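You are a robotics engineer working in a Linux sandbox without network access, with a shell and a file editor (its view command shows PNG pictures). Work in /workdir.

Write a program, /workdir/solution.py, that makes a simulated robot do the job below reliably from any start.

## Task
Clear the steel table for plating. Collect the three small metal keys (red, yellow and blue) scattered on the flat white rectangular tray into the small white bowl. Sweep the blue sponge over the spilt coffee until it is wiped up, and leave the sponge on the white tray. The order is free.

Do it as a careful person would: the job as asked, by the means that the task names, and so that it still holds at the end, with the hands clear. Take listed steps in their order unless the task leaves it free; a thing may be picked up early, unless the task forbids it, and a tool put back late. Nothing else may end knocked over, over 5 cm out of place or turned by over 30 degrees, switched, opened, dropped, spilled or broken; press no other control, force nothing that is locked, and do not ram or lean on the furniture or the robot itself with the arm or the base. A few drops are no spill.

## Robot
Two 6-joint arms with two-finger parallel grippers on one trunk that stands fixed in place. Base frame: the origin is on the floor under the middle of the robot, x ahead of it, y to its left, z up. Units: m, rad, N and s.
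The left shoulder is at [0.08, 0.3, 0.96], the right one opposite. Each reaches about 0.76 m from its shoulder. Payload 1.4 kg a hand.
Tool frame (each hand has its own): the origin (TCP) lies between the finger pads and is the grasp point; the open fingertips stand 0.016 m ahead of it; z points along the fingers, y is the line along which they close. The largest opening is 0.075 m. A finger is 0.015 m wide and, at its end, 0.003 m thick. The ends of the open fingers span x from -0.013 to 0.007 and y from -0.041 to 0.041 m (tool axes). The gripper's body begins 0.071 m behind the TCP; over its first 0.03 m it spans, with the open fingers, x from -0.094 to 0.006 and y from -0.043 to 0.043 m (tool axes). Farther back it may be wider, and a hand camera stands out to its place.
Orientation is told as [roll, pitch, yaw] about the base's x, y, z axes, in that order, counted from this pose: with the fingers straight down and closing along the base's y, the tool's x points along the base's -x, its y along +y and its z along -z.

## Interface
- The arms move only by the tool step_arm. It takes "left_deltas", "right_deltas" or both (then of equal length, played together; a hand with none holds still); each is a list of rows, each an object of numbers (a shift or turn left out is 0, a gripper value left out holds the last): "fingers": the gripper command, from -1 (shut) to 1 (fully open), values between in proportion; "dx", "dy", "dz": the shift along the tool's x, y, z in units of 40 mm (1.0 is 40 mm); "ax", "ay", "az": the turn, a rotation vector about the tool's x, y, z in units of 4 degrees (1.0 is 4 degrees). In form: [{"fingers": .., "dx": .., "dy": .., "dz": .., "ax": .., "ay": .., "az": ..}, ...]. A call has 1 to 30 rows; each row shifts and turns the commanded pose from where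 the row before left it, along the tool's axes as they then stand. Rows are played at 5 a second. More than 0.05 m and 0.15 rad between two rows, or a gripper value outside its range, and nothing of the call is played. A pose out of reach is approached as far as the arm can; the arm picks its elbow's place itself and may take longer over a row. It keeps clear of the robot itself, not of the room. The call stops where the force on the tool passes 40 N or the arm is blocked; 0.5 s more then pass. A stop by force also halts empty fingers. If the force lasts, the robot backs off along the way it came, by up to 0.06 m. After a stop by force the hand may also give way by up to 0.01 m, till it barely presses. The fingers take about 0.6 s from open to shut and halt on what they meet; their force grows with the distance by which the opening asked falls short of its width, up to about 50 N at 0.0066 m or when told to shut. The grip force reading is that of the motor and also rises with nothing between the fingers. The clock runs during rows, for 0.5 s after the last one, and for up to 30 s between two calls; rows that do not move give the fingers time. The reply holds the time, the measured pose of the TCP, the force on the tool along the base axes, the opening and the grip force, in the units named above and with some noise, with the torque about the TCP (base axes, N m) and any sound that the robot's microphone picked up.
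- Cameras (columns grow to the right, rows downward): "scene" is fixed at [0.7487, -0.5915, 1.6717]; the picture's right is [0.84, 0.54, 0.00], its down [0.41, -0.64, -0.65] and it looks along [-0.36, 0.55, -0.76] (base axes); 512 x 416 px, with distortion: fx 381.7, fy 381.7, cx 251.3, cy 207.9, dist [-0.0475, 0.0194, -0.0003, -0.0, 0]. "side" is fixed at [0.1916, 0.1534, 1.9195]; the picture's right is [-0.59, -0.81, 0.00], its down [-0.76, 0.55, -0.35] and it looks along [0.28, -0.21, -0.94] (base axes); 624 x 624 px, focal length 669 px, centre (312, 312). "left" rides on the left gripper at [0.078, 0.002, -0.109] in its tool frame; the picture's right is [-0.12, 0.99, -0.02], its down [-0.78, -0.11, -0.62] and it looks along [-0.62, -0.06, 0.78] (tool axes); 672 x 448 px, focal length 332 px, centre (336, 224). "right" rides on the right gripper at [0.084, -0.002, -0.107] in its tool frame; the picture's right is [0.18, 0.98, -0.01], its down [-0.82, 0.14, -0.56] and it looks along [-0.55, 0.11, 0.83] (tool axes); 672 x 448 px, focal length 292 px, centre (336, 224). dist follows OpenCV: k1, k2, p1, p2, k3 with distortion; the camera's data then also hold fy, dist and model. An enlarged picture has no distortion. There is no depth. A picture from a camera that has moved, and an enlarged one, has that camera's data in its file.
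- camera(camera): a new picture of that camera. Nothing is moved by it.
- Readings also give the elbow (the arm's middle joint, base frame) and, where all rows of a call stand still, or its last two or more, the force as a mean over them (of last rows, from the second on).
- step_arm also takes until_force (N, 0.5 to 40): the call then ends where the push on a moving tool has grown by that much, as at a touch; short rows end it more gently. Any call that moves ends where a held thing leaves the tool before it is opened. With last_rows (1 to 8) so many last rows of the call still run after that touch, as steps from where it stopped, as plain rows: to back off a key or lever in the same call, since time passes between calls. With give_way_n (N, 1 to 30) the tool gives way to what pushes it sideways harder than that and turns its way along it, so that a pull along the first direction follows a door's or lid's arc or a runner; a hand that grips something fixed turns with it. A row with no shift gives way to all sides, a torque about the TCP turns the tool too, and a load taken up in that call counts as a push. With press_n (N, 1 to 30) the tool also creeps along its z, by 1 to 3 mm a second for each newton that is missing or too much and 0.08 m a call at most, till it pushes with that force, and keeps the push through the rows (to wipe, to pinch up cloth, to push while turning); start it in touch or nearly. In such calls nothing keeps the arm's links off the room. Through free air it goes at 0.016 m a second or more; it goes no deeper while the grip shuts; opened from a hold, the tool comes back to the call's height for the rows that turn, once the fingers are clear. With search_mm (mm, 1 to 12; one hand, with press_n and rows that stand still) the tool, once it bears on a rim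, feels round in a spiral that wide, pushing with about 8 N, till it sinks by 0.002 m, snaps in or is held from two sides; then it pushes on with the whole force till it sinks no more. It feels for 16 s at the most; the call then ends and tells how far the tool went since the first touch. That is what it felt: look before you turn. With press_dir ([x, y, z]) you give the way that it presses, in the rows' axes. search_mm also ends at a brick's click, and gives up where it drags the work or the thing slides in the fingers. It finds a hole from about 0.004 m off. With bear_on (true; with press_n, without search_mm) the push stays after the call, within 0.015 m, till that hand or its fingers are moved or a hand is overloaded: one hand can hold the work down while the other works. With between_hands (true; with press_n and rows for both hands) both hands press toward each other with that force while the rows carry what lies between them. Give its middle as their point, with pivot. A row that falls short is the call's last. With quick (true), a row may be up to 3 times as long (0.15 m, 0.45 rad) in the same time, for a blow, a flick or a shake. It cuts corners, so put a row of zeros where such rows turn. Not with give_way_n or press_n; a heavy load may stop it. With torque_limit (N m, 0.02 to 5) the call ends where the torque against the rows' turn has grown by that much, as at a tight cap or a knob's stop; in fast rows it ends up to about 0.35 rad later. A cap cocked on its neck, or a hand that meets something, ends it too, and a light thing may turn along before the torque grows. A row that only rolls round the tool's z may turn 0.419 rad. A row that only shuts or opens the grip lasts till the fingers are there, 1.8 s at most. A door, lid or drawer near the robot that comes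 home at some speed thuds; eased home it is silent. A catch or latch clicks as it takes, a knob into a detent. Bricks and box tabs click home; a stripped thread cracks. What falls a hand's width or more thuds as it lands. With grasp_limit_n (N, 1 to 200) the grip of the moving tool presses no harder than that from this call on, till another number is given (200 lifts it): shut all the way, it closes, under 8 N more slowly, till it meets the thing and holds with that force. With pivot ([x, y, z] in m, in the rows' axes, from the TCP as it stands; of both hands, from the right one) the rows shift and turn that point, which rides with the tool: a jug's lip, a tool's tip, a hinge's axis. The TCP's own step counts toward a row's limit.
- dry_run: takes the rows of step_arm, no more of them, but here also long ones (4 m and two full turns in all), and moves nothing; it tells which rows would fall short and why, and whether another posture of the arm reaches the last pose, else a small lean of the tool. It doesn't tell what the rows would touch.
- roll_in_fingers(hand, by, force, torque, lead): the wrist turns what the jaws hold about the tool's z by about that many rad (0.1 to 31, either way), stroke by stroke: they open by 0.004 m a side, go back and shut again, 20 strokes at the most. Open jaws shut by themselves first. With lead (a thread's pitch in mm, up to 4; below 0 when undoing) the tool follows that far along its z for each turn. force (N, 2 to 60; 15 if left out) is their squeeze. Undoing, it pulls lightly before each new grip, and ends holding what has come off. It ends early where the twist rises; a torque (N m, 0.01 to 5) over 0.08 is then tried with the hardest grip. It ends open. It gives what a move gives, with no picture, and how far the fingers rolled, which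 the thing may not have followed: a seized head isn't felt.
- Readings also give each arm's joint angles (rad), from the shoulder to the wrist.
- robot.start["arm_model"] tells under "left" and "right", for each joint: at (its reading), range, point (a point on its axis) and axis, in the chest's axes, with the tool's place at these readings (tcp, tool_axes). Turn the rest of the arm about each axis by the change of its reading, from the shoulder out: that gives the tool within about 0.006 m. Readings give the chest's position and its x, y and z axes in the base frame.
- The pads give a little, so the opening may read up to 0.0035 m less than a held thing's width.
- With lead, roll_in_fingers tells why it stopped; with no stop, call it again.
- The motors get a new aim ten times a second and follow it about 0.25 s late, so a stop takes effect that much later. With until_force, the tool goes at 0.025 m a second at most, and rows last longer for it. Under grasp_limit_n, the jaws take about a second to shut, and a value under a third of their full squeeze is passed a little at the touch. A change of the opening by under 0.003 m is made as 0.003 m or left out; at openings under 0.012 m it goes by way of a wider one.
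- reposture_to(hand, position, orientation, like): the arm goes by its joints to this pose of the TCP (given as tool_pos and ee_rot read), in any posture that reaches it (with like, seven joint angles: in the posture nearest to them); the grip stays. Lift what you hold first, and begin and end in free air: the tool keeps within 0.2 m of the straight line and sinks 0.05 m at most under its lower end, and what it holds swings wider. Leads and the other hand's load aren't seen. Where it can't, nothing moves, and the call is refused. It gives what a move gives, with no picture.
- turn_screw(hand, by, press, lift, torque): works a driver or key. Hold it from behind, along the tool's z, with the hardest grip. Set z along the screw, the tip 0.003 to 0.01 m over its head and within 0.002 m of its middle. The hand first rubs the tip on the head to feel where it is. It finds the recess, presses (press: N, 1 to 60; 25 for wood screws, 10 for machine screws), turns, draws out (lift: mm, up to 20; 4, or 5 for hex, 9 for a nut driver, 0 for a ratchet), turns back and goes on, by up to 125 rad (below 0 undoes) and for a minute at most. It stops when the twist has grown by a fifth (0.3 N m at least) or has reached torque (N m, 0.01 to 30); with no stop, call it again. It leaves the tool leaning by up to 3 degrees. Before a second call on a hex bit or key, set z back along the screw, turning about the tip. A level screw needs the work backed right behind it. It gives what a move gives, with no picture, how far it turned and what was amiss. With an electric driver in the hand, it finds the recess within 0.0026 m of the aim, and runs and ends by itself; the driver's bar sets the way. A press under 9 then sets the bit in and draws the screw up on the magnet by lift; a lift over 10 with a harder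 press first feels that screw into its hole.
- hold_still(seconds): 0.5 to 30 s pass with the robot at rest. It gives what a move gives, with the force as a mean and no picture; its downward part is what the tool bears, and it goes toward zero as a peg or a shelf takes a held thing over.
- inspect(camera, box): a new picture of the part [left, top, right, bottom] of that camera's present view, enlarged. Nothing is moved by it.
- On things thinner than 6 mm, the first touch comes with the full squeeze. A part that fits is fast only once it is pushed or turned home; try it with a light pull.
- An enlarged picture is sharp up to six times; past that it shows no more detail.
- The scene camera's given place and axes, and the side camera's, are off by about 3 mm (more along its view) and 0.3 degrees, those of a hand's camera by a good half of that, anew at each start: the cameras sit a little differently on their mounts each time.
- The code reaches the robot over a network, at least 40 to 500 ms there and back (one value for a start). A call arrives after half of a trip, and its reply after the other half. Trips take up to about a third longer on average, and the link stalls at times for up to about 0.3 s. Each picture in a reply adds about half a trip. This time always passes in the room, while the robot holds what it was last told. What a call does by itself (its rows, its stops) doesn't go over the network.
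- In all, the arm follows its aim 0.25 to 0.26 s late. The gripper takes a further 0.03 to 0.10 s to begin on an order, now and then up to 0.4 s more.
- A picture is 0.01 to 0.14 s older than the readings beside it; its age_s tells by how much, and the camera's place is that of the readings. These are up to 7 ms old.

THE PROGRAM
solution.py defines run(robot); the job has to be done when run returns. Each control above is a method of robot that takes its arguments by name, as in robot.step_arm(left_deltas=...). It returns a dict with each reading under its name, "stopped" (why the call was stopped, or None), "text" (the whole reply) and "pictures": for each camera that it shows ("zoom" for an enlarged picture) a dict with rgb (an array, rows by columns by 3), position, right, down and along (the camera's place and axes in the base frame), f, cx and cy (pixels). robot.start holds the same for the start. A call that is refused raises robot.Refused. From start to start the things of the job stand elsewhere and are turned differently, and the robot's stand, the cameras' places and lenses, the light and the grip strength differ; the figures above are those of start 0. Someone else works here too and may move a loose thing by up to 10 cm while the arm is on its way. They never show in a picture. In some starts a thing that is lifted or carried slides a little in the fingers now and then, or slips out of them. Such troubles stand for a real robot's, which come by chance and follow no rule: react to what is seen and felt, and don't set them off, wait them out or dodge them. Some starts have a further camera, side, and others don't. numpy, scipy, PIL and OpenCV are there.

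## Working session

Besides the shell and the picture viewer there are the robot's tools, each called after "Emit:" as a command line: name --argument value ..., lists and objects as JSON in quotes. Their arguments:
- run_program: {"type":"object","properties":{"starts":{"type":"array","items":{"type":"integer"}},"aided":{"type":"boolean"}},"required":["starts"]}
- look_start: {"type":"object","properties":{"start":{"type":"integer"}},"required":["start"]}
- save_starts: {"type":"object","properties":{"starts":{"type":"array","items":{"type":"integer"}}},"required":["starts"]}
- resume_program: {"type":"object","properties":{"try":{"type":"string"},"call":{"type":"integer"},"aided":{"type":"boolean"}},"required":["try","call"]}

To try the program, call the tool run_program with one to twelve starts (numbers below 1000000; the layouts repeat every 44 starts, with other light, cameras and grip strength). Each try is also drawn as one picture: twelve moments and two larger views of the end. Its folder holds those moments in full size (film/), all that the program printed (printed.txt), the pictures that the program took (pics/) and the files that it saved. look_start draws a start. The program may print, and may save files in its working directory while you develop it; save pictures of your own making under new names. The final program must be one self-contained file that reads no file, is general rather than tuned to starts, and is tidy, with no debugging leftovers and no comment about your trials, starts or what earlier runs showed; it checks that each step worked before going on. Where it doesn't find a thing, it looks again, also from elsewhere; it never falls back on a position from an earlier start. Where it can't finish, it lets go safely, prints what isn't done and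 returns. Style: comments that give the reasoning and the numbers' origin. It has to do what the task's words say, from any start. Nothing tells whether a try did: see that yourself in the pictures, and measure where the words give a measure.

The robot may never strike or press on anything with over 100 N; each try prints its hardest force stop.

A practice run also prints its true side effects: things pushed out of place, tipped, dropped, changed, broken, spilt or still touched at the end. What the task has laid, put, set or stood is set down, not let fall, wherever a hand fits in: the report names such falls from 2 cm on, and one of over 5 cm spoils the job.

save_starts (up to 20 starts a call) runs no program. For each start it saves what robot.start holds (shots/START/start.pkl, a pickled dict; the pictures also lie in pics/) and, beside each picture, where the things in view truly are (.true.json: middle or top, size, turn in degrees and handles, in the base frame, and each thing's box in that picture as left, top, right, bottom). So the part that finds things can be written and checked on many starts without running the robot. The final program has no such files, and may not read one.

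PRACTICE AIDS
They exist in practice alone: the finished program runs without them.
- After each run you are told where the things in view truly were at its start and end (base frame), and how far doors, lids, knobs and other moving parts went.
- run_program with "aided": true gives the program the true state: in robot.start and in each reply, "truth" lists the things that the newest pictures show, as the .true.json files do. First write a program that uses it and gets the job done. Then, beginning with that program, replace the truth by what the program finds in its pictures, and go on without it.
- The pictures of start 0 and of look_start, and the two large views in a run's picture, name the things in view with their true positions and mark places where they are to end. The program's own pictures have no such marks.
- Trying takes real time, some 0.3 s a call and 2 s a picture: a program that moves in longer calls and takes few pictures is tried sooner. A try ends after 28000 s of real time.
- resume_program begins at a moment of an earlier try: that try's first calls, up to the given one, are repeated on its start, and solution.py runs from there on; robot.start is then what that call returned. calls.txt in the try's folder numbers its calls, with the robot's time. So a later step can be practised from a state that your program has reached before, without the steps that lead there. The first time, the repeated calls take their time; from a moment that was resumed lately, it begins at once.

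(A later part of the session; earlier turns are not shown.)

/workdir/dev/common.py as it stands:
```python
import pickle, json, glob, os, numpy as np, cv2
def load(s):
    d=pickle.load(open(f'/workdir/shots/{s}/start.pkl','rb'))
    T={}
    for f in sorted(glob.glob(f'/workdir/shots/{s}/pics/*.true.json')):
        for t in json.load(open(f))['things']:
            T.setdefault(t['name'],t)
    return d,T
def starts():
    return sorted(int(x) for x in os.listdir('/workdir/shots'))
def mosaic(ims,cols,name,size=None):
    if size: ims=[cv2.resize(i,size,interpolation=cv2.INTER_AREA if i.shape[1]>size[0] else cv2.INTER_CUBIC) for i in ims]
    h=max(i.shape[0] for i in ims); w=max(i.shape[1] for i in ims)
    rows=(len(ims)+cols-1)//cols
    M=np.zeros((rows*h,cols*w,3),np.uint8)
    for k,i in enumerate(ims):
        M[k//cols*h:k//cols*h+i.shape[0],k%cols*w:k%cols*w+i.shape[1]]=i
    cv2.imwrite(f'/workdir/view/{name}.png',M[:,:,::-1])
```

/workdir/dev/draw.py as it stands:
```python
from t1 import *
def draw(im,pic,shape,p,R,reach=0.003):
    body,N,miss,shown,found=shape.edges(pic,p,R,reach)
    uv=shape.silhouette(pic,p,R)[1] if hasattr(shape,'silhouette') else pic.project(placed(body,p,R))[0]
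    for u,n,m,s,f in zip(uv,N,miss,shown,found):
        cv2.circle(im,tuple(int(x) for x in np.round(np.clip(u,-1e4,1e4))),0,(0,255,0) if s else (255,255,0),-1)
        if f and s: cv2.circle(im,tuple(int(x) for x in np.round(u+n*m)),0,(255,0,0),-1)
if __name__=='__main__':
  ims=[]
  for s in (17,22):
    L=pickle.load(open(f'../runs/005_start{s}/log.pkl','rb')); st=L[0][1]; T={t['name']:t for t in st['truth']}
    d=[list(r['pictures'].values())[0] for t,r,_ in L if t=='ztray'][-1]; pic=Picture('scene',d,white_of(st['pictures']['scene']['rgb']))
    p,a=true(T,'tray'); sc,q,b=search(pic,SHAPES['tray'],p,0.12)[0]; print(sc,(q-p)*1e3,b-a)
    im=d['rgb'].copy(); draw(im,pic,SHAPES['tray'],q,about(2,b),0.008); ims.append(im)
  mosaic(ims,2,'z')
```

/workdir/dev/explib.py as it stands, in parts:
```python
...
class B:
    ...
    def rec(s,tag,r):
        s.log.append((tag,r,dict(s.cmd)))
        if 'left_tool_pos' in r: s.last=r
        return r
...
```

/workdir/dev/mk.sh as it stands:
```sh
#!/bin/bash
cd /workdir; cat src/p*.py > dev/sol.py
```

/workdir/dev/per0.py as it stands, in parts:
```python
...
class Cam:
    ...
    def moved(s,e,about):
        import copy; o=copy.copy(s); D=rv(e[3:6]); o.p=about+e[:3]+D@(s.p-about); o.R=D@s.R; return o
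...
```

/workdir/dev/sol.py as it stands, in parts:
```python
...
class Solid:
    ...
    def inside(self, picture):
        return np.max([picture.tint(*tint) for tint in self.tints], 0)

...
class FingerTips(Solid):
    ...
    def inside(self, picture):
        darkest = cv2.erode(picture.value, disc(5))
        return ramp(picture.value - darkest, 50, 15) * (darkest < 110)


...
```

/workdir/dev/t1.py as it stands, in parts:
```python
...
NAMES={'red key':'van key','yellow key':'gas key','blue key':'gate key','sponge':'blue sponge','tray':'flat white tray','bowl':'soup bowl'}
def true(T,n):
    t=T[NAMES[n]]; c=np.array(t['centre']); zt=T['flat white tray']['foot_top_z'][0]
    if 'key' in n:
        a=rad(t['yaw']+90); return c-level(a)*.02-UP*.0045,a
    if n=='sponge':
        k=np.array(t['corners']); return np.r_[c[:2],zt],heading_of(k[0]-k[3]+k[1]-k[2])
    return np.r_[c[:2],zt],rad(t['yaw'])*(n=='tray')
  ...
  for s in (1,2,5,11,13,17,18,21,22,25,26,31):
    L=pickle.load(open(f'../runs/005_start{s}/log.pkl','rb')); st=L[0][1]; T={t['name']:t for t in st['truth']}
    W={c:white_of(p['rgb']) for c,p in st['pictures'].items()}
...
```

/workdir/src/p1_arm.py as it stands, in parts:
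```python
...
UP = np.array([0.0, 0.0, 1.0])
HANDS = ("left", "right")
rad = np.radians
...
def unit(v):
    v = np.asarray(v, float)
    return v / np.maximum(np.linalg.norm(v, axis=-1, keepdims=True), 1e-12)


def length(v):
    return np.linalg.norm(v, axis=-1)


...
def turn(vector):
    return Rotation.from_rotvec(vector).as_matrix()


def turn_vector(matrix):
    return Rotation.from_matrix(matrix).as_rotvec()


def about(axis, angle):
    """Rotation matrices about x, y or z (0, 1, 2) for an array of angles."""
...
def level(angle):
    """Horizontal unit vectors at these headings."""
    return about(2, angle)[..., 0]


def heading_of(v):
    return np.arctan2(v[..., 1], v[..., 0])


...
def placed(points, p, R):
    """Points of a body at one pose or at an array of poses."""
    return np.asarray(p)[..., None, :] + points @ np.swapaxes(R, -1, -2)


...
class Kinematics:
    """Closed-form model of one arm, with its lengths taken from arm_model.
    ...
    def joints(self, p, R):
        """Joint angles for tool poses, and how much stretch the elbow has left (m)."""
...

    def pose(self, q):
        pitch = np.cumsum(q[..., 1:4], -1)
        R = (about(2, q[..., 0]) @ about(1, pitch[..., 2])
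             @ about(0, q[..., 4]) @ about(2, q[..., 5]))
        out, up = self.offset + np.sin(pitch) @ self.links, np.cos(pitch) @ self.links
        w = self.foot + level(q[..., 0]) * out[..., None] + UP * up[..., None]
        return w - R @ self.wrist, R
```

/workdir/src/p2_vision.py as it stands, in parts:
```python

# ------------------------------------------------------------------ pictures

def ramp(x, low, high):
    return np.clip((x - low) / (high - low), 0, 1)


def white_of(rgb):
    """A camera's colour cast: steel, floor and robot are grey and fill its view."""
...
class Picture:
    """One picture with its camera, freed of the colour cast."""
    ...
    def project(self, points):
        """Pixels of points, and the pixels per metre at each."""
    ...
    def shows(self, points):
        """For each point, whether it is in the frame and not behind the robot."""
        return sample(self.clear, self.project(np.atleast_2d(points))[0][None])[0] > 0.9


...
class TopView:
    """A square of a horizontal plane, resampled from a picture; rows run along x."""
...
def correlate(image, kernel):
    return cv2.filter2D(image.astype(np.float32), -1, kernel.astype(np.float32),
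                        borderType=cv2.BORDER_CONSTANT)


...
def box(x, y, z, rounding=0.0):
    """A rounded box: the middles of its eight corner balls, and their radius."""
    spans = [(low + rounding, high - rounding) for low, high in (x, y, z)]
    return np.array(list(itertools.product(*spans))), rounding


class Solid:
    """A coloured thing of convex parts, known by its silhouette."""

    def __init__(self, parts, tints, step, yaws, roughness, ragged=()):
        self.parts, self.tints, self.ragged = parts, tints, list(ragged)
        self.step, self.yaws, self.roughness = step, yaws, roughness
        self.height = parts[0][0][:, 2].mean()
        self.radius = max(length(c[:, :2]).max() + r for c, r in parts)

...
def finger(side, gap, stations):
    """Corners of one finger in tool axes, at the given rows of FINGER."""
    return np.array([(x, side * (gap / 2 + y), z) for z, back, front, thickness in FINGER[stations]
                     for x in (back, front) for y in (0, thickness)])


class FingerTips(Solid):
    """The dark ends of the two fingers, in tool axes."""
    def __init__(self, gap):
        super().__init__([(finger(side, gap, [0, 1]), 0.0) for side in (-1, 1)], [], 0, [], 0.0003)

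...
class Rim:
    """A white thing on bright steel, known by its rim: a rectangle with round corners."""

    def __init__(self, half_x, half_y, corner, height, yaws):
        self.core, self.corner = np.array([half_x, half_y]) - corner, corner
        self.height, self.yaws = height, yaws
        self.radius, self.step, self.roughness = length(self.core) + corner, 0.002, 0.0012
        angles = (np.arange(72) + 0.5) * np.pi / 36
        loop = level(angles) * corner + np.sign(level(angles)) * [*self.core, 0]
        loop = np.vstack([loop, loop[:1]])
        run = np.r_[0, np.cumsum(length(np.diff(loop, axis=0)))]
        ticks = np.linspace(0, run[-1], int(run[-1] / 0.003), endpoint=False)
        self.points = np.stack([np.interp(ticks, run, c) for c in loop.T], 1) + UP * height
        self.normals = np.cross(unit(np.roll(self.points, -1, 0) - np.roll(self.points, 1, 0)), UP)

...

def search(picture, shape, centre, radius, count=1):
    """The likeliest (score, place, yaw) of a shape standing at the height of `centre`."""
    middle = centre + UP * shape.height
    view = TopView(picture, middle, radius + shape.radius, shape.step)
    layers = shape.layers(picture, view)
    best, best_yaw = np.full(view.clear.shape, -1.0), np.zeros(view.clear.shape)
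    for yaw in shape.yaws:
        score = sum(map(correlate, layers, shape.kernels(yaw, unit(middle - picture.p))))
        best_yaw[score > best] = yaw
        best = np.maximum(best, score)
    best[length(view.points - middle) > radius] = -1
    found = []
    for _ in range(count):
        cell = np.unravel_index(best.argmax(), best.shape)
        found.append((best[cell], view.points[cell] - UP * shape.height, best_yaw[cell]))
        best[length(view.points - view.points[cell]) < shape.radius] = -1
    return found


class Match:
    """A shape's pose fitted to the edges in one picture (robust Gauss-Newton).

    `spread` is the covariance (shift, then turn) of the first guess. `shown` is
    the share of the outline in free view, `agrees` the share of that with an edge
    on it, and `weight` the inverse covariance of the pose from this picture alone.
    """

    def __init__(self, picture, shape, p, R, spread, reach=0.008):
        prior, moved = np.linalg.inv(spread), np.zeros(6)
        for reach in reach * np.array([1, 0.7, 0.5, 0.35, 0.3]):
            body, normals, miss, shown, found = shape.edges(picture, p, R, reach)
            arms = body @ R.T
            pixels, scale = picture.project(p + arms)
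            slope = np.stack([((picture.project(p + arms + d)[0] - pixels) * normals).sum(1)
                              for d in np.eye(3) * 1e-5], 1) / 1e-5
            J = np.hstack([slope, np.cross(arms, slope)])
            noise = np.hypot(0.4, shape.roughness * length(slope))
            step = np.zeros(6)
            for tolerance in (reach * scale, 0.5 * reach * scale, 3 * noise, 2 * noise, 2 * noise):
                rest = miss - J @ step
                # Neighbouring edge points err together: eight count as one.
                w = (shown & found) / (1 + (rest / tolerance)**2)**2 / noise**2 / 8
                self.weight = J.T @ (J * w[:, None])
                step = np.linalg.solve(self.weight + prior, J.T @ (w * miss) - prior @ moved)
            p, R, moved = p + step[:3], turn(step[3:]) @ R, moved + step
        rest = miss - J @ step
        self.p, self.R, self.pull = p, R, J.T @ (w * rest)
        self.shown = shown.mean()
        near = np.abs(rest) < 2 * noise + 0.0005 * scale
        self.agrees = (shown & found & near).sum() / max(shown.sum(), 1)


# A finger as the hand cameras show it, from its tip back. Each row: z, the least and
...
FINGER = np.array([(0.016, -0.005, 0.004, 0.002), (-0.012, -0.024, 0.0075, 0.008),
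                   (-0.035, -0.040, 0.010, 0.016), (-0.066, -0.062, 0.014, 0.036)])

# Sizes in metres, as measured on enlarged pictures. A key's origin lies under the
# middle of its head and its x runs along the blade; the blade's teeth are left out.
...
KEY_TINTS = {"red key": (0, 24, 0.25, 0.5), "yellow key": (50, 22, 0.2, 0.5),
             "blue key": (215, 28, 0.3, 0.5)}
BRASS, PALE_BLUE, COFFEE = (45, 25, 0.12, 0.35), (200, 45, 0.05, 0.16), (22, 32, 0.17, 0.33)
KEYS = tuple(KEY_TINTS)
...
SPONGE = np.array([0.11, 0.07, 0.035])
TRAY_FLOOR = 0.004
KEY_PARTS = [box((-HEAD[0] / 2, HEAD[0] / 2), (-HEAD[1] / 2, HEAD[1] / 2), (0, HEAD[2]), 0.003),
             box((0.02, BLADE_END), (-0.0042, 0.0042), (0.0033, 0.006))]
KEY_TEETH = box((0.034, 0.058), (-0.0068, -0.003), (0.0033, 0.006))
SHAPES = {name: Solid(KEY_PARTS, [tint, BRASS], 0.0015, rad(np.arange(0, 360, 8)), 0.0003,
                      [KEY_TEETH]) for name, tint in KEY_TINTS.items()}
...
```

```bash
cd /workdir && python - <<'E'
import re
s=open('src/p2_vision.py').read()
a=s.index('def search('); b=s.index('class Match')
s=s[:a]+'''def search(picture, shape, centre, radius, count, apart):
    """The likeliest (score, place, yaw) of a shape standing at the height of `centre`."""
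    middle = centre + UP * shape.height
    view = TopView(picture, middle, radius + shape.radius, shape.step)
    layers = shape.layers(picture, view)
    best, best_yaw = np.full(view.clear.shape, -1.0), np.zeros(view.clear.shape)
    for yaw in shape.yaws:
        kernels = shape.kernels(yaw, unit(middle - picture.p))
        weights = np.abs(kernels).sum(0)
        # A thing partly out of view is judged by the share that shows.
        share = np.maximum(correlate(view.clear, weights / weights.sum()), 0.3)
        score = sum(map(correlate, layers, kernels)) / np.sqrt(share)
        best_yaw[score > best] = yaw
        best = np.maximum(best, score)
    best[length(view.points - middle) > radius] = -1
    found = []
    for _ in range(count):
        cell = np.unravel_index(best.argmax(), best.shape)
        found.append((best[cell], view.points[cell] - UP * shape.height, best_yaw[cell]))
        best[length(view.points - view.points[cell]) < apart] = -1
    return found


'''+s[b:]
open('src/p2_vision.py','w').write(s)
E
cat > src/p3_world.py <<'E'


# -------------------------------------------------------- where everything is

def tool_reading(reply, hand):
    R = Rotation.from_euler("xyz", reply[hand + "_ee_rot"]).as_matrix() @ about(1, np.pi)
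    return np.array(reply[hand + "_tool_pos"]), R


def within(frame, pose):
    """A pose in the axes of another."""
    return frame[1].T @ (pose[0] - frame[0]), frame[1].T @ pose[1]


def carried(frame, pose):
    """The reverse of `within`, also for an array of frames."""
    return frame[0] + frame[1] @ pose[0], frame[1] @ pose[1]


def nudged(pose, error):
    return carried(pose, (error[:3], turn(error[3:])))


def difference(a, b):
    return np.r_[a[0] - b[0], turn_vector(a[1] @ b[1].T)]


class Filter:
    """An iterated Kalman filter whose state is made of named parts."""

    def __init__(self):
        self.slots, self.x, self.P = {}, np.zeros(0), np.zeros((0, 0))

    def __getitem__(self, name):
        return self.x[self.slots[name]]

    def reset(self, name, mean, sigma):
        if name not in self.slots:
            self.slots[name] = slice(len(self.x), len(self.x) + len(sigma))
            self.x, self.P = np.pad(self.x, (0, len(sigma))), np.pad(self.P, (0, len(sigma)))
        slot = self.slots[name]
        self.x[slot], self.P[slot], self.P[:, slot] = mean, 0, 0
        self.loosen(name, sigma)

    def loosen(self, name, sigma):
        self.P[self.slots[name], self.slots[name]] += np.diag(sigma)**2

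    def slope(self, function):
        here, columns = function(), []
        for i in range(len(self.x)):
            self.x[i] += 1e-6
            columns.append((function() - here) / 1e-6)
            self.x[i] -= 1e-6
        return here, np.stack(columns, 1)

    def update(self, miss, weight, pull=0.0, gate=np.inf):
        """Bring miss() toward zero, unless that takes more than `gate` standard deviations."""
        before = self.x.copy()
        for _ in range(3):
            rest, H = self.slope(miss)
            spread = H @ self.P @ H.T
            damping = np.linalg.inv(np.eye(len(H)) + weight @ spread)
            push = damping @ (pull - weight @ (rest + H @ (before - self.x)))
            self.x = before + self.P @ H.T @ push
        if push @ spread @ push > gate**2:
            self.x = before
            return False
        self.P = self.P - self.P @ H.T @ damping @ weight @ H @ self.P
        self.P = (self.P + self.P.T) / 2
        return True


# Standard deviations of a thing's x, y, height, two tilts and yaw: when it has been
# slid over what it stands on, and when it has fallen and may lie on an edge.
SLID = np.array([0.05, 0.05, 0.0003, 0.003, 0.003, 0.5])
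FALLEN = np.array([0.05, 0.05, 0.004, 0.06, 0.06, 0.5])
# What play in the joints adds to a hand's pose from one move to the next.
PLAY = np.r_[[0.0008] * 3, [rad(0.25)] * 3]


class World(Filter):
    """The table's height, the things, and the errors of both arms and of all cameras.

    A hand is up to 15 mm and 7 degrees from where its motors say, far too much for a
    key. Every thing seen in any picture corrects one common estimate, so each arm is
    calibrated by its own camera as it works.
    """

    def __init__(self, start):
        super().__init__()
        self.kinematics = {hand: Kinematics(start, hand) for hand in HANDS}
        self.white = {name: white_of(data["rgb"]) for name, data in start["pictures"].items()}
        self.cameras = {name: Picture(name, data, self.white[name])
                        for name, data in start["pictures"].items()}
        self.mounts = {name: (picture.p, picture.R) for name, picture in self.cameras.items()}
        self.fixed = [name for name in ("scene", "side") if name in self.cameras]
        self.joints, self.gap, self.load = {}, {}, {}
        self.read(start)
        # A kitchen table's height is only the first guess.
        self.reset("table", 0.88, [0.02])
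        for name in self.cameras:
            share = 0.6 if name in HANDS else 1.0
            self.reset((name, "mount"), 0, share * np.r_[0.0035, 0.0035, 0.007, [rad(0.35)] * 3])
        for hand in HANDS:
            self.mounts[hand] = within(tool_reading(start, hand), self.mounts[hand])
            self.reset((hand, "joints"), 0, rad([1, 1, 1.5, 3, 3, 3]))
            self.reset((hand, "foot"), 0, [0.01] * 3)
            self.reset((hand, "tool"), 0, [0.002] * 3 + [rad(0.3)] * 3)
            self.reset((hand, "play"), 0, PLAY)

    def read(self, reply):
        for hand in HANDS:
            self.joints[hand] = self.kinematics[hand].joints(*tool_reading(reply, hand))[0]
            self.gap[hand] = reply[hand + "_finger_gap"]

    @property
    def table(self):
        return self["table"][0]

    def tool(self, hand, q=None):
        """The true tool pose at these motor angles (the present ones if left out)."""
        q = self.joints[hand] if q is None else q
        p, R = self.kinematics[hand].pose(q + self[hand, "joints"])
        return nudged((p + self[hand, "foot"], R), self[hand, "tool"] + self[hand, "play"])

    def motors(self, hand, p, R):
        """The motor angles for true tool poses, and whether the arm gets there."""
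        p, R = nudged((p, R), -self[hand, "tool"] - self[hand, "play"])
        arm = self.kinematics[hand]
        q = arm.joints(p - self[hand, "foot"], R)[0] - self[hand, "joints"]
        # An elbow bent by 0.25 rad has 4 mm of stretch left for corrections.
        return q, (q[..., 2] > 0.25) & ((q > arm.low + 0.06) & (q < arm.high - 0.06)).all(-1)

    def camera_pose(self, name):
        mount = nudged(self.mounts[name], self[name, "mount"])
        return carried(self.tool(name), mount) if name in HANDS else mount

    def pose(self, name):
        x, y, z, roll, pitch, yaw = self[name]
        return np.array([x, y, z + self.table]), turn([roll, pitch, 0]) @ about(2, yaw)

    def place(self, name):
        return self.pose(name)[0]

    def put(self, name, p, yaw, height=0.0, sigma=SLID):
        self.reset(name, [p[0], p[1], height, 0, 0, yaw], sigma)

    def beyond(self, name, points):
        """How far points lie outside the rim of the tray or the bowl."""
        p, R = self.pose(name)
        return SHAPES[name].beyond((points - p) @ R)

    def hand_parts(self, hand, gap):
        """Convex parts of a hand, by their corners in tool axes."""
        parts = [finger(side, gap, [k, k + 1]) for k in range(3) for side in (-1, 1)]
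        x, y, z = self.mounts[hand][0]
        camera = box((x - 0.012, x + 0.026), (y - 0.018, y + 0.018), (z - 0.03, z + 0.008))[0]
        stalk = box((-0.02, x), (-0.018, 0.018), (z - 0.04, z - 0.005))[0]
        return parts + HOUSING + [camera, stalk]

    def aim(self, picture, without=None):
        """Give a picture its estimated pose, and mask what the robot and its loads hide."""
        picture.p, picture.R = self.camera_pose(picture.camera)
        picture.clear[:] = 1
        for hand in HANDS:
            tool, margin = self.tool(hand), 0.002 if hand == picture.camera else 0.008
            parts = [(placed(corners, *tool), margin)
                     for corners in self.hand_parts(hand, self.gap[hand])]
            if hand in self.load and self.load[hand][0] != without:
                name, grip = self.load[hand]
                parts += [(placed(corners, *carried(tool, grip)), rounding + 0.004)
                          for corners, rounding in SHAPES[name].parts]
            chain = self.kinematics[hand].chain(self.joints[hand] + self[hand, "joints"])
            parts += [(chain[k:k + 2], LINK_RADIUS) for k in range(len(chain) - 1)]
            for corners, radius in parts:
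                if ((corners - picture.p) @ picture.R[:, 2]).min() > 0.01:
                    pixels, scale = picture.project(corners)
                    circle = level(np.arange(12) * np.pi / 6)[:, None, :2] * radius
                    outline = np.clip(pixels + circle * scale[:, None], -2e4, 2e4).reshape(-1, 2)
                    cv2.fillConvexPoly(picture.clear, cv2.convexHull(outline.astype(np.int32)), 0)
        return picture

    def seen_from(self, picture, pose):
        """Where a pose would seem to be, to a picture that keeps its present aim."""
        return carried((picture.p, picture.R), within(self.camera_pose(picture.camera), pose))

    def find(self, picture, name, radius):
        """The best match of a thing within `radius` of its last place, if it is a good one."""
        shape, pose = SHAPES[name], self.pose(name)
        self.aim(picture)
        H = self.slope(lambda: difference(self.seen_from(picture, self.pose(name)), pose))[1]
        spread = H @ self.P @ H.T
        radius += 3 * np.sqrt(min(np.trace(spread[:3, :3]), 0.02**2))
        spread += np.diag(SLID)**2
        matches = [Match(picture, shape, *pose, spread)]
        if matches[0].quality < 0.85:
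            matches += [Match(picture, shape, p, about(2, yaw), spread) for score, p, yaw
                        in search(picture, shape, pose[0], radius, 3, 0.012) if score > 0.25]
        best = max(matches, key=lambda match: match.quality)
        return best if best.quality > 0.6 else None

    def see(self, picture, name, radius=0.12):
        """Correct the estimate by one thing in one picture; tells whether it was there."""
        match = self.find(picture, name, radius)
        if match is None:
            return False
        period = SHAPES[name].period
        self[name][5] += period * np.round((heading_of(match.R[:, 0]) - self[name][5]) / period)

        def miss():
            return difference(self.seen_from(picture, self.pose(name)), (match.p, match.R))

        if not self.update(miss, match.weight, match.pull, gate=4.5):
            # No error of arm or camera explains this: the thing has been moved.
            self.loosen(name, SLID)
            self[name][5] = heading_of(match.R[:, 0])
            self.update(miss, match.weight, match.pull)
        return True

    def see_fingers(self, picture):
        """The fingertips in a hand's own picture tell how its camera sits on its bracket."""
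        hand = picture.camera
        picture.p, picture.R = self.camera_pose(hand)
        picture.clear[:] = 1
        match = Match(picture, FingerTips(self.gap[hand]), *self.tool(hand),
                      np.diag([0.002] * 3 + [0.003] * 3)**2, reach=0.005)
        if match.agrees > 0.5:
            self.update(lambda: difference(self.seen_from(picture, self.tool(hand)),
                                           (match.p, match.R)),
                        match.weight / 4, match.pull / 4, gate=4.5)
E
python - <<'E'
s=open('/workdir/src/p1_arm.py').read()
a=s.index('    def pose(self, q):')
s=s[:a]+'''    def chain(self, q):
        """The places of the shoulder, the elbow and the two joints of the wrist."""
        pitch = np.cumsum(q[..., :4] * [0, 1, 1, 1], -1)
        links = np.r_[0, self.links]
        out = self.offset + np.cumsum(np.sin(pitch) * links, -1)
        up = np.cumsum(np.cos(pitch) * links, -1)
        return self.foot + level(q[..., :1]) * out[..., None] + UP * up[..., None]

    def pose(self, q):
        R = (about(2, q[..., 0]) @ about(1, q[..., 1:4].sum(-1))
             @ about(0, q[..., 4]) @ about(2, q[..., 5]))
        return self.chain(q)[..., 3, :] - R @ self.wrist, R
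'''
open('/workdir/src/p1_arm.py','w').write(s)
s=open('/workdir/src/p2_vision.py').read()
s=s.replace('''        self.step, self.yaws, self.roughness = step, yaws, roughness
''','''        self.step, self.period, self.roughness = step, period, roughness
        self.yaws = np.arange(0, period, rad(7.5))
''').replace('parts, tints, step, yaws, roughness, ragged','parts, tints, step, period, roughness, ragged')
s=s.replace("[], 0, [], 0.0003)","[], 0, 0, 0.0003)")
s=s.replace("def __init__(self, half_x, half_y, corner, height, yaws):","def __init__(self, half_x, half_y, corner, height):")
s=s.replace("        self.height, self.yaws = height, yaws\n","        self.height, self.period = height, np.pi if self.core.any() else rad(1)\n        self.yaws = np.arange(0, self.period, rad(2))\n")
s=s.replace('''        self.shown = shown.mean()
        near = np.abs(rest) < 2 * noise + 0.0005 * scale
        self.agrees = (shown & found & near).sum() / max(shown.sum(), 1)
''','''        near = np.abs(rest) < 2 * noise + 0.0005 * scale
        self.agrees = (shown & found & near).sum() / max(shown.sum(), 1)
        self.quality = self.agrees * ramp(shown.mean(), 0, 0.6)
''')
s=s.replace('''`shown` is
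    the share of the outline in free view, `agrees` the share of that with an edge
    on it, and `weight` the inverse covariance of the pose from this picture alone.''','''`agrees` is
    the share of the outline in free view that has an edge on it, `quality` the same
    but less where most is hidden, and `weight` the inverse covariance of the pose
    from this picture alone.''')
a=s.index('SHAPES = {')
s=s[:a]+'''SHAPES = {name: Solid(KEY_PARTS, [tint, BRASS], 0.0015, 2 * np.pi, 0.0003, [KEY_TEETH])
          for name, tint in KEY_TINTS.items()}
SHAPES["sponge"] = Solid([box((-SPONGE[0] / 2, SPONGE[0] / 2), (-SPONGE[1] / 2, SPONGE[1] / 2),
                              (0, SPONGE[2]), 0.004)], [PALE_BLUE], 0.003, np.pi, 0.0012)
SHAPES["tray"] = Rim(0.098, 0.128, 0.012, 0.012)
SHAPES["bowl"] = Rim(0.0675, 0.0675, 0.0675, 0.056)
'''
s=s.replace('''# Sizes in metres, as''','''# The gripper's rail and its motor, and the thickness of the arm.
HOUSING = [box((-0.094, 0.01), (-0.048, 0.048), (-0.1, -0.066))[0],
           box((-0.076, -0.012), (-0.032, 0.032), (-0.19, -0.1))[0]]
LINK_RADIUS = 0.055

# Sizes in metres, as''').replace("0.014, 0.036)])\n\n# The gripper","0.014, 0.036)])\n# The gripper")
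open('/workdir/src/p2_vision.py','w').write(s)
E
cd dev; ./mk.sh; cat > t4.py <<'E'
from t1 import *
def err(w,T,n):
    p,a=true(T,n); return '%s%s'%(n[:2],np.r_[(w.place(n)-p)[:2]*1e3].round(0).astype(int))
ims=[]
for s in map(int,sys.argv[1:]):
    L=pickle.load(open(f'../runs/005_start{s}/log.pkl','rb')); st=L[0][1]; T={t['name']:t for t in st['truth']}
    w=World(st); t0=time.time()
    for n in NAMES: p,a=true(T,n); w.put(n,p+.02,0,TRAY_FLOOR*('key' in n))
    f0=w.find; o=[]
    def find(pic,n,r):
        m=f0(pic,n,r); o.append('%s:%s'%(n[:2],'%.2f'%m.quality if m else '--')); return m
    w.find=find; l0=w.loosen
    def loosen(n,sg):
        if n in NAMES: o.append('MOVED')
        l0(n,sg)
    w.loosen=loosen
    for i,(tag,r,_) in enumerate(L):
        if 'left_tool_pos' in r: w.read(r); continue
        (c,d),=r['pictures'].items()
        if c=='zoom':
            if i<4: continue
            c='scene'
        pic=Picture(c,d,w.white[c]); o.append('|'+tag)
        if c in HANDS: w.reset((c,'play'),0,PLAY); w.see_fingers(pic)
        for n in {'tray':KEYS+('tray',),'keys':KEYS+('tray',),'bowl':['bowl'],'bowl2':['bowl'],'sponge':['sponge'],'stain':[]}[tag[1:]]: w.see(pic,n)
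        if tag in('zbowl2',): im=d['rgb'].copy(); im[cv2.Canny(pic.clear.astype(np.uint8)*255,50,100)>0]=(255,0,0); ims.append(im)
    print(s,' '.join(o)); print('   ',*[err(w,T,n) for n in NAMES],'table %.1f'%((w.table-true(T,'tray')[0][2])*1e3),np.degrees(w['left','joints']),np.degrees(w['right','joints']),'%.0fs'%(time.time()-t0))
mosaic(ims,4,'z',(400,320))
E
python t4.py 1 2 5 11 13 17 18 21 22 25 26 31
```

```text
1 |ztray re:0.98 ye:0.93 bl:0.75 tr:0.99 |zbowl bo:0.84 |zsponge sp:0.95 |hsponge sp:0.88 |hsponge sp:0.88 |hstain |hkeys re:0.98 ye:0.97 bl:0.98 tr:1.00 |hbowl bo:1.00 |hbowl bo:0.98 |zbowl2 bo:0.71
    re[4 2] ye[3 2] bl[4 2] sp[5 3] tr[4 2] bo[3 0] table 0.2 [ 0.3 -0.2  0.4 -0.7 -0.3 -1.5] [-0.2  0.2 -0.0 -1.4  0.3  1.6] 4s
2 |ztray re:0.98 ye:0.98 bl:0.97 tr:0.99 |zbowl bo:1.00 |zsponge sp:1.00 |hsponge sp:0.85 |hsponge sp:1.00 |hstain |hkeys re:0.96 ye:1.00 bl:0.98 tr:0.81 |hbowl bo:0.98 |hbowl bo:0.78 |zbowl2 bo:1.00
    re[ 0 -2] ye[ 0 -2] bl[ 0 -2] sp[1 0] tr[-1 -2] bo[-1 -2] table -2.4 [ 0.1 -0.0  0.2 -0.1  0.0 -0.5] [ 0.2 -0.4  0.5  2.8  0.2 -2.3] 7s
5 |ztray re:0.85 ye:0.91 bl:0.75 tr:0.67 |zbowl bo:1.00 |zsponge sp:1.00 |hsponge sp:0.87 |hsponge sp:0.86 |hstain |hkeys re:0.98 ye:0.98 bl:1.00 tr:0.97 MOVED |hbowl bo:1.00 |hbowl bo:0.93 |zbowl2 bo:1.00
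    re[-1  1] ye[-1  0] bl[-1  1] sp[0 3] tr[-2 -1] bo[0 1] table -4.6 [ 0.5  0.3  0.6  1.7 -0.4 -3.8] [ 0.8 -0.2 -0.1  0.2  1.9 -2.5] 5s
11 |ztray re:0.97 ye:0.96 bl:0.98 tr:1.00 |zbowl bo:0.99 |zsponge sp:1.00 |hsponge sp:0.85 |hsponge sp:0.84 |hstain |hkeys re:0.94 ye:1.00 bl:0.93 tr:0.93 |hbowl bo:1.00 |hbowl bo:0.99 |zbowl2 bo:--
    re[-1  4] ye[-1  5] bl[-1  5] sp[-1  6] tr[-1  4] bo[-1  3] table -2.9 [ 0.3 -0.2  0.2 -0.5 -0.4 -0.2] [ 0.7 -0.3  0.4  3.1  1.8 -2.8] 5s
13 |ztray re:1.00 ye:0.90 MOVED bl:0.98 tr:1.00 |zbowl bo:1.00 |zsponge sp:1.00 |hsponge sp:0.87 |hsponge sp:0.88 |hstain |hkeys re:1.00 ye:0.98 bl:0.99 tr:0.99 |hbowl bo:0.98 |hbowl bo:0.98 |zbowl2 bo:1.00
    re[-2  3] ye[-2  3] bl[-3  3] sp[-5  6] tr[-3  2] bo[-1  1] table 0.6 [ 0.3 -0.3  0.4 -0.7 -0.2 -0.0] [ 0.2 -0.1  0.2  2.8 -0.2 -0.7] 6s
17 |ztray re:0.98 ye:0.79 bl:0.91 tr:0.98 |zbowl bo:0.95 |zsponge sp:1.00 |hsponge sp:1.00 |hsponge sp:1.00 |hstain |hkeys re:0.98 ye:0.99 bl:1.00 tr:0.86 |hbowl bo:0.88 |hbowl bo:1.00 |zbowl2 bo:1.00
    re[0 2] ye[-1  2] bl[0 2] sp[-2  3] tr[-1  2] bo[2 1] table 2.2 [ 0.3 -0.4  0.1 -0.5 -0.7 -3.1] [ 0.4 -0.2 -0.2  0.7 -0.7  0.2] 5s
18 |ztray re:0.90 ye:0.88 bl:0.79 tr:1.00 |zbowl bo:1.00 |zsponge sp:0.85 |hsponge sp:1.00 |hsponge sp:1.00 |hstain |hkeys re:0.95 ye:1.00 bl:0.99 tr:1.00 |hbowl bo:0.99 |hbowl bo:1.00 MOVED |zbowl2 bo:0.91
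    re[4 3] ye[4 3] bl[5 3] sp[6 5] tr[5 3] bo[58  7] table -0.1 [ 0.3 -0.5 -0.4 -0.9  0.8  1.3] [-0.1 -0.2  0.2  0.7  0.1  1.3] 5s
21 |ztray re:0.87 ye:0.60 bl:0.88 tr:1.00 |zbowl bo:1.00 |zsponge sp:1.00 |hsponge sp:1.00 |hsponge sp:1.00 |hstain |hkeys re:0.69 MOVED ye:0.62 MOVED bl:-- tr:-- |hbowl bo:-- |hbowl bo:-- |zbowl2 bo:0.70
    re[70 50] ye[50 47] bl[3 7] sp[ 2 11] tr[3 6] bo[3 4] table -10.8 [ 0.2 -0.1  0.7 -3.4 -3.3  1.2] [ 0.0 -0.7 -0.6  1.8 -0.3  0.6] 9s
22 |ztray re:0.99 ye:0.86 MOVED bl:0.99 MOVED tr:0.98 |zbowl bo:0.87 |zsponge sp:0.97 |hsponge sp:0.95 |hsponge sp:0.90 |hstain |hkeys re:0.97 ye:0.99 bl:0.93 tr:1.00 |hbowl bo:0.96 |hbowl bo:0.95 |zbowl2 bo:0.81
    re[0 4] ye[0 3] bl[-1  3] sp[0 4] tr[0 3] bo[1 3] table 1.4 [ 0.5 -0.0  0.3  0.2  0.3 -2.5] [ 0.7 -0.3 -0.1  2.2  1.6 -0.6] 5s
25 |ztray re:1.00 ye:0.99 MOVED bl:0.85 tr:0.73 |zbowl bo:1.00 |zsponge sp:1.00 |hsponge sp:1.00 |hsponge sp:0.99 |hstain |hkeys re:1.00 ye:0.97 bl:1.00 tr:1.00 MOVED |hbowl bo:1.00 |hbowl bo:0.89 MOVED |zbowl2 bo:0.99
    re[-3  3] ye[-4  3] bl[-3  3] sp[-6  3] tr[-4  3] bo[-3 90] table -2.8 [ 0.7 -0.4  0.8 -1.1  1.9 -0.1] [0.0 0.0 0.0 0.0 0.0 0.0] 6s
26 |ztray re:1.00 ye:0.82 MOVED bl:0.97 MOVED tr:1.00 |zbowl bo:1.00 |zsponge sp:0.86 |hsponge sp:0.99 |hsponge sp:1.00 |hstain |hkeys re:0.94 ye:1.00 bl:0.99 tr:0.99 |hbowl bo:0.98 |hbowl bo:-- |zbowl2 bo:0.83
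    re[0 0] ye[1 0] bl[ 1 -1] sp[-1  0] tr[-1 -1] bo[0 0] table -1.7 [ 0.1 -0.4  0.3 -0.7  0.8 -3.0] [ 0.6 -0.4  0.3  1.2  1.3 -2.2] 5s
31 |ztray re:0.92 ye:0.94 bl:0.97 tr:0.99 |zbowl bo:0.86 |zsponge sp:0.88 |hsponge sp:0.98 |hsponge sp:0.86 |hstain |hkeys re:0.95 ye:0.93 bl:0.97 tr:0.76 |hbowl bo:0.60 |hbowl bo:0.81 |zbowl2 bo:0.86
    re[-3  6] ye[-3  7] bl[-3  7] sp[-2  7] tr[-4  6] bo[-2  7] table 2.2 [ 0.4 -0.2  0.6  0.6  0.3 -1.4] [ 0.2  0.0 -0.4  3.2 -0.3  4.3] 6s
```

View /workdir/view/z.png

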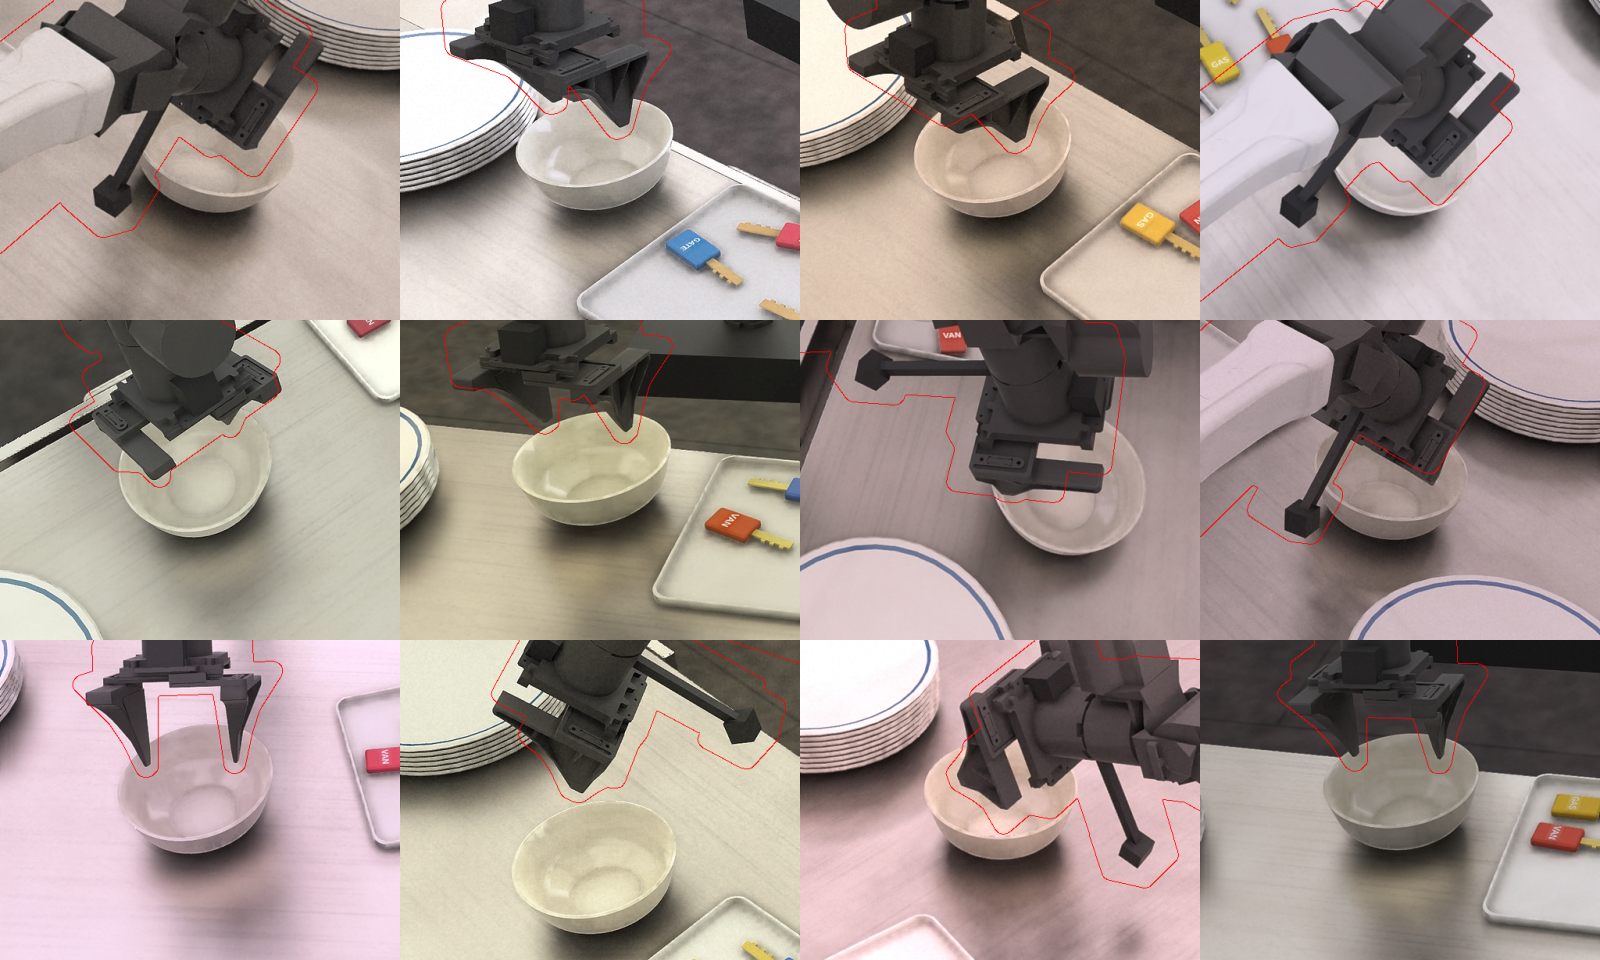

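```bash
cd /workdir/dev && cat > t5.py <<'E'
from draw import *
s=21
L=pickle.load(open(f'../runs/005_start{s}/log.pkl','rb')); st=L[0][1]; T={t['name']:t for t in st['truth']}
w=World(st); print(w.white)
for n in NAMES: p,a=true(T,n); w.put(n,p,a,TRAY_FLOOR*('key' in n),SLID*.05)
for i,(tag,r,_) in enumerate(L):
    if 'left_tool_pos' in r: w.read(r); continue
    if tag=='hkeys':
        (c,d),=r['pictures'].items(); pic=Picture(c,d,w.white[c]); im=d['rgb'].copy(); print(white_of(im)*100,w.white[c]*100)
        print((pic.p-w.aim(pic).p)*1e3)
        for n in KEYS:
            m=w.find(pic,n,.12); print(search(pic,SHAPES[n],w.place(n),.15,2,.012))
            if m: draw(im,pic,SHAPES[n],m.p,m.R); print(m.quality,(m.p-w.place(n))*1e3)
        mosaic([im,np.dstack([SHAPES[n].inside(pic)*255 for n in KEYS]).astype(np.uint8),st['pictures'][c]['rgb']],2,'z')
E
python t5.py
```

```text
{'scene': array([1.1, 1.0, 1.0], dtype=float32), 'right': array([1.1, 1.0, 0.9], dtype=float32), 'left': array([1.0, 1.1, 0.9], dtype=float32), 'side': array([1.0, 1.0, 1.0], dtype=float32)}
[108.6  98.1  93.2] [110.5  97.8  91.3]
[0.3 0.4 0.5]
[(np.float64(0.4768526256084442), array([0.6, 0.1, 0.9]), np.float64(3.2724923474893677)), (np.float64(0.4568302631378174), array([0.6, 0.2, 0.9]), np.float64(1.7016960206944711))]
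0.7142857142857143 [ 82.0  56.1 -16.9]
[(np.float64(0.5377240180969238), array([0.6, 0.1, 0.9]), np.float64(3.4033920413889422)), (np.float64(0.5273305773735046), array([0.6, 0.2, 0.9]), np.float64(1.5707963267948966))]
0.6666666666666666 [ 66.0  55.5 -21.1]
[(np.float64(0.4324457049369812), array([0.6, 0.3, 0.9]), np.float64(0.5235987755982988)), (np.float64(0.4246918261051178), array([0.6, 0.3, 0.9]), np.float64(3.665191429188092))]
0.6794871794871795 [57.2 78.8  5.6]
```

View /workdir/view/z.png

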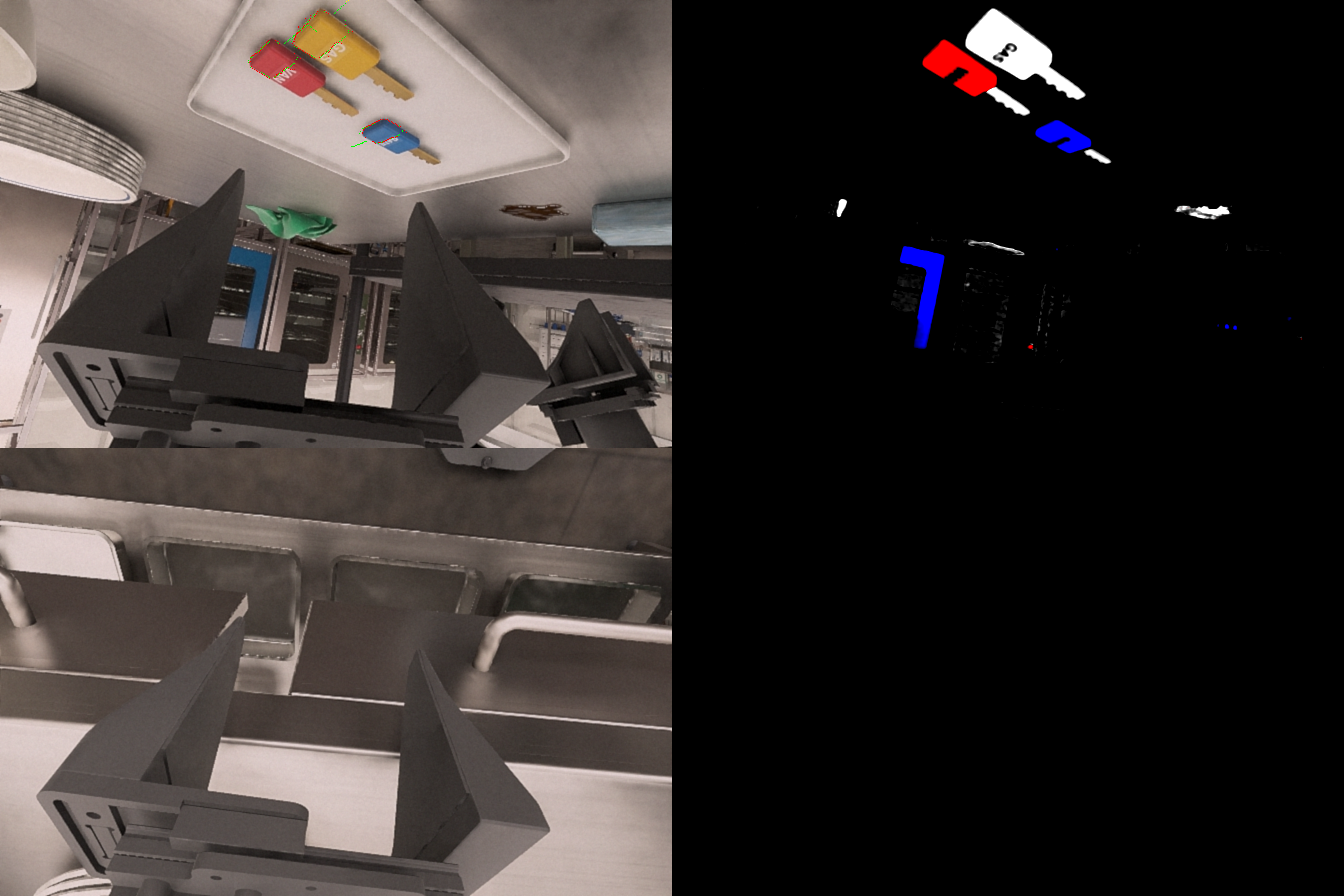

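```bash
cd /workdir && python - <<'E'
s=open('src/p3_world.py').read()
a=s.index("        radius += 3 * np.sqrt"); b=s.index("    def see(self")
s=s[:a]+'''        radius += 3 * np.sqrt(min(np.trace(spread[:3, :3]), 0.02**2))
        # An unsure camera may show the thing larger or smaller: try it in steps of 12 %.
        rung = 0.12 * abs(picture.p[2] - pose[0][2])
        rungs = min(int(3 * np.sqrt(spread[2, 2]) / rung), 4)
        spread += np.diag(SLID)**2
        matches = [Match(picture, shape, *pose, spread)]
        if matches[0].quality < 0.85:
            found = [hit for k in range(-rungs, rungs + 1)
                     for hit in search(picture, shape, pose[0] + UP * k * rung, radius, 3, 0.012)]
            matches += [Match(picture, shape, p, about(2, yaw), spread) for score, p, yaw
                        in sorted(found, key=lambda hit: -hit[0])[:4] if score > 0.25]
        best = max(matches, key=lambda match: match.quality)
        return best if best.quality > 0.6 else None

'''+s[b:]
open('src/p3_world.py','w').write(s)
E
cd dev; ./mk.sh; cat > t5.py <<'E'
from draw import *
ims=[]
for s,names in ((21,KEYS),(5,KEYS),(1,KEYS),(5,['tray']),(25,['tray']),(22,['tray'])):
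    L=pickle.load(open(f'../runs/005_start{s}/log.pkl','rb')); st=L[0][1]; T={t['name']:t for t in st['truth']}
    w=World(st)
    for n in NAMES: p,a=true(T,n); w.put(n,p+.02,0,TRAY_FLOOR*('key' in n))
    d=L[4][1]['pictures']['zoom']; pic=Picture('scene',d,w.white['scene']); im=d['rgb'].copy()
    for n in names:
        m=w.find(pic,n,.12); draw(im,pic,SHAPES[n],m.p,m.R); print(s,n,m.quality,(m.p-true(T,n)[0])*1e3,np.degrees(turn_vector(m.R@about(2,-true(T,n)[1]))))
    if len(names)>1:
        u,v=pic.project(np.mean([true(T,n)[0] for n in names],0))[0].astype(int); im=im[max(0,v-80):v+80,max(0,u-100):u+100]
    ims.append(im)
mosaic(ims,3,'z',(560,448))
E
python t5.py
```

```text
21 red key 0.872093023255814 [ -2.5  18.2 -21.9] [-0.0  0.1  0.8]
21 yellow key 0.7906976744186046 [-25.7 -20.1  14.6] [ 0.2 -0.1 -1.1]
21 blue key 0.8837209302325582 [ -7.5  13.0 -16.4] [-0.0  0.1  0.2]
5 red key 0.8522727272727273 [ -3.9  -9.4 -13.6] [ 0.0 -0.1 -0.0]
5 yellow key 0.9101123595505618 [ -5.1 -11.7 -16.5] [ 0.0 -0.1 -0.2]
5 blue key 0.7472527472527473 [ -1.6  -6.6 -10.8] [ 0.0 -0.0 -0.9]
1 red key 0.978021978021978 [ 7.0  0.5 -3.3] [-0.0  0.0  0.5]
1 yellow key 0.9298245614035088 [ 9.3  2.9 -7.2] [ 0.0 -0.0 -0.5]
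1 blue key 0.7159090909090909 [12.3  4.1 -9.4] [0.0 0.0 0.4]
5 tray 1.0 [ 4.0 -1.7  0.1] [  0.1  -0.3 179.6]
25 tray 1.0 [-6.7  7.5 -0.7] [0.2 0.4 0.1]
22 tray 0.9795918367346939 [ 2.0 -3.1  4.9] [0.1 0.2 0.5]
```

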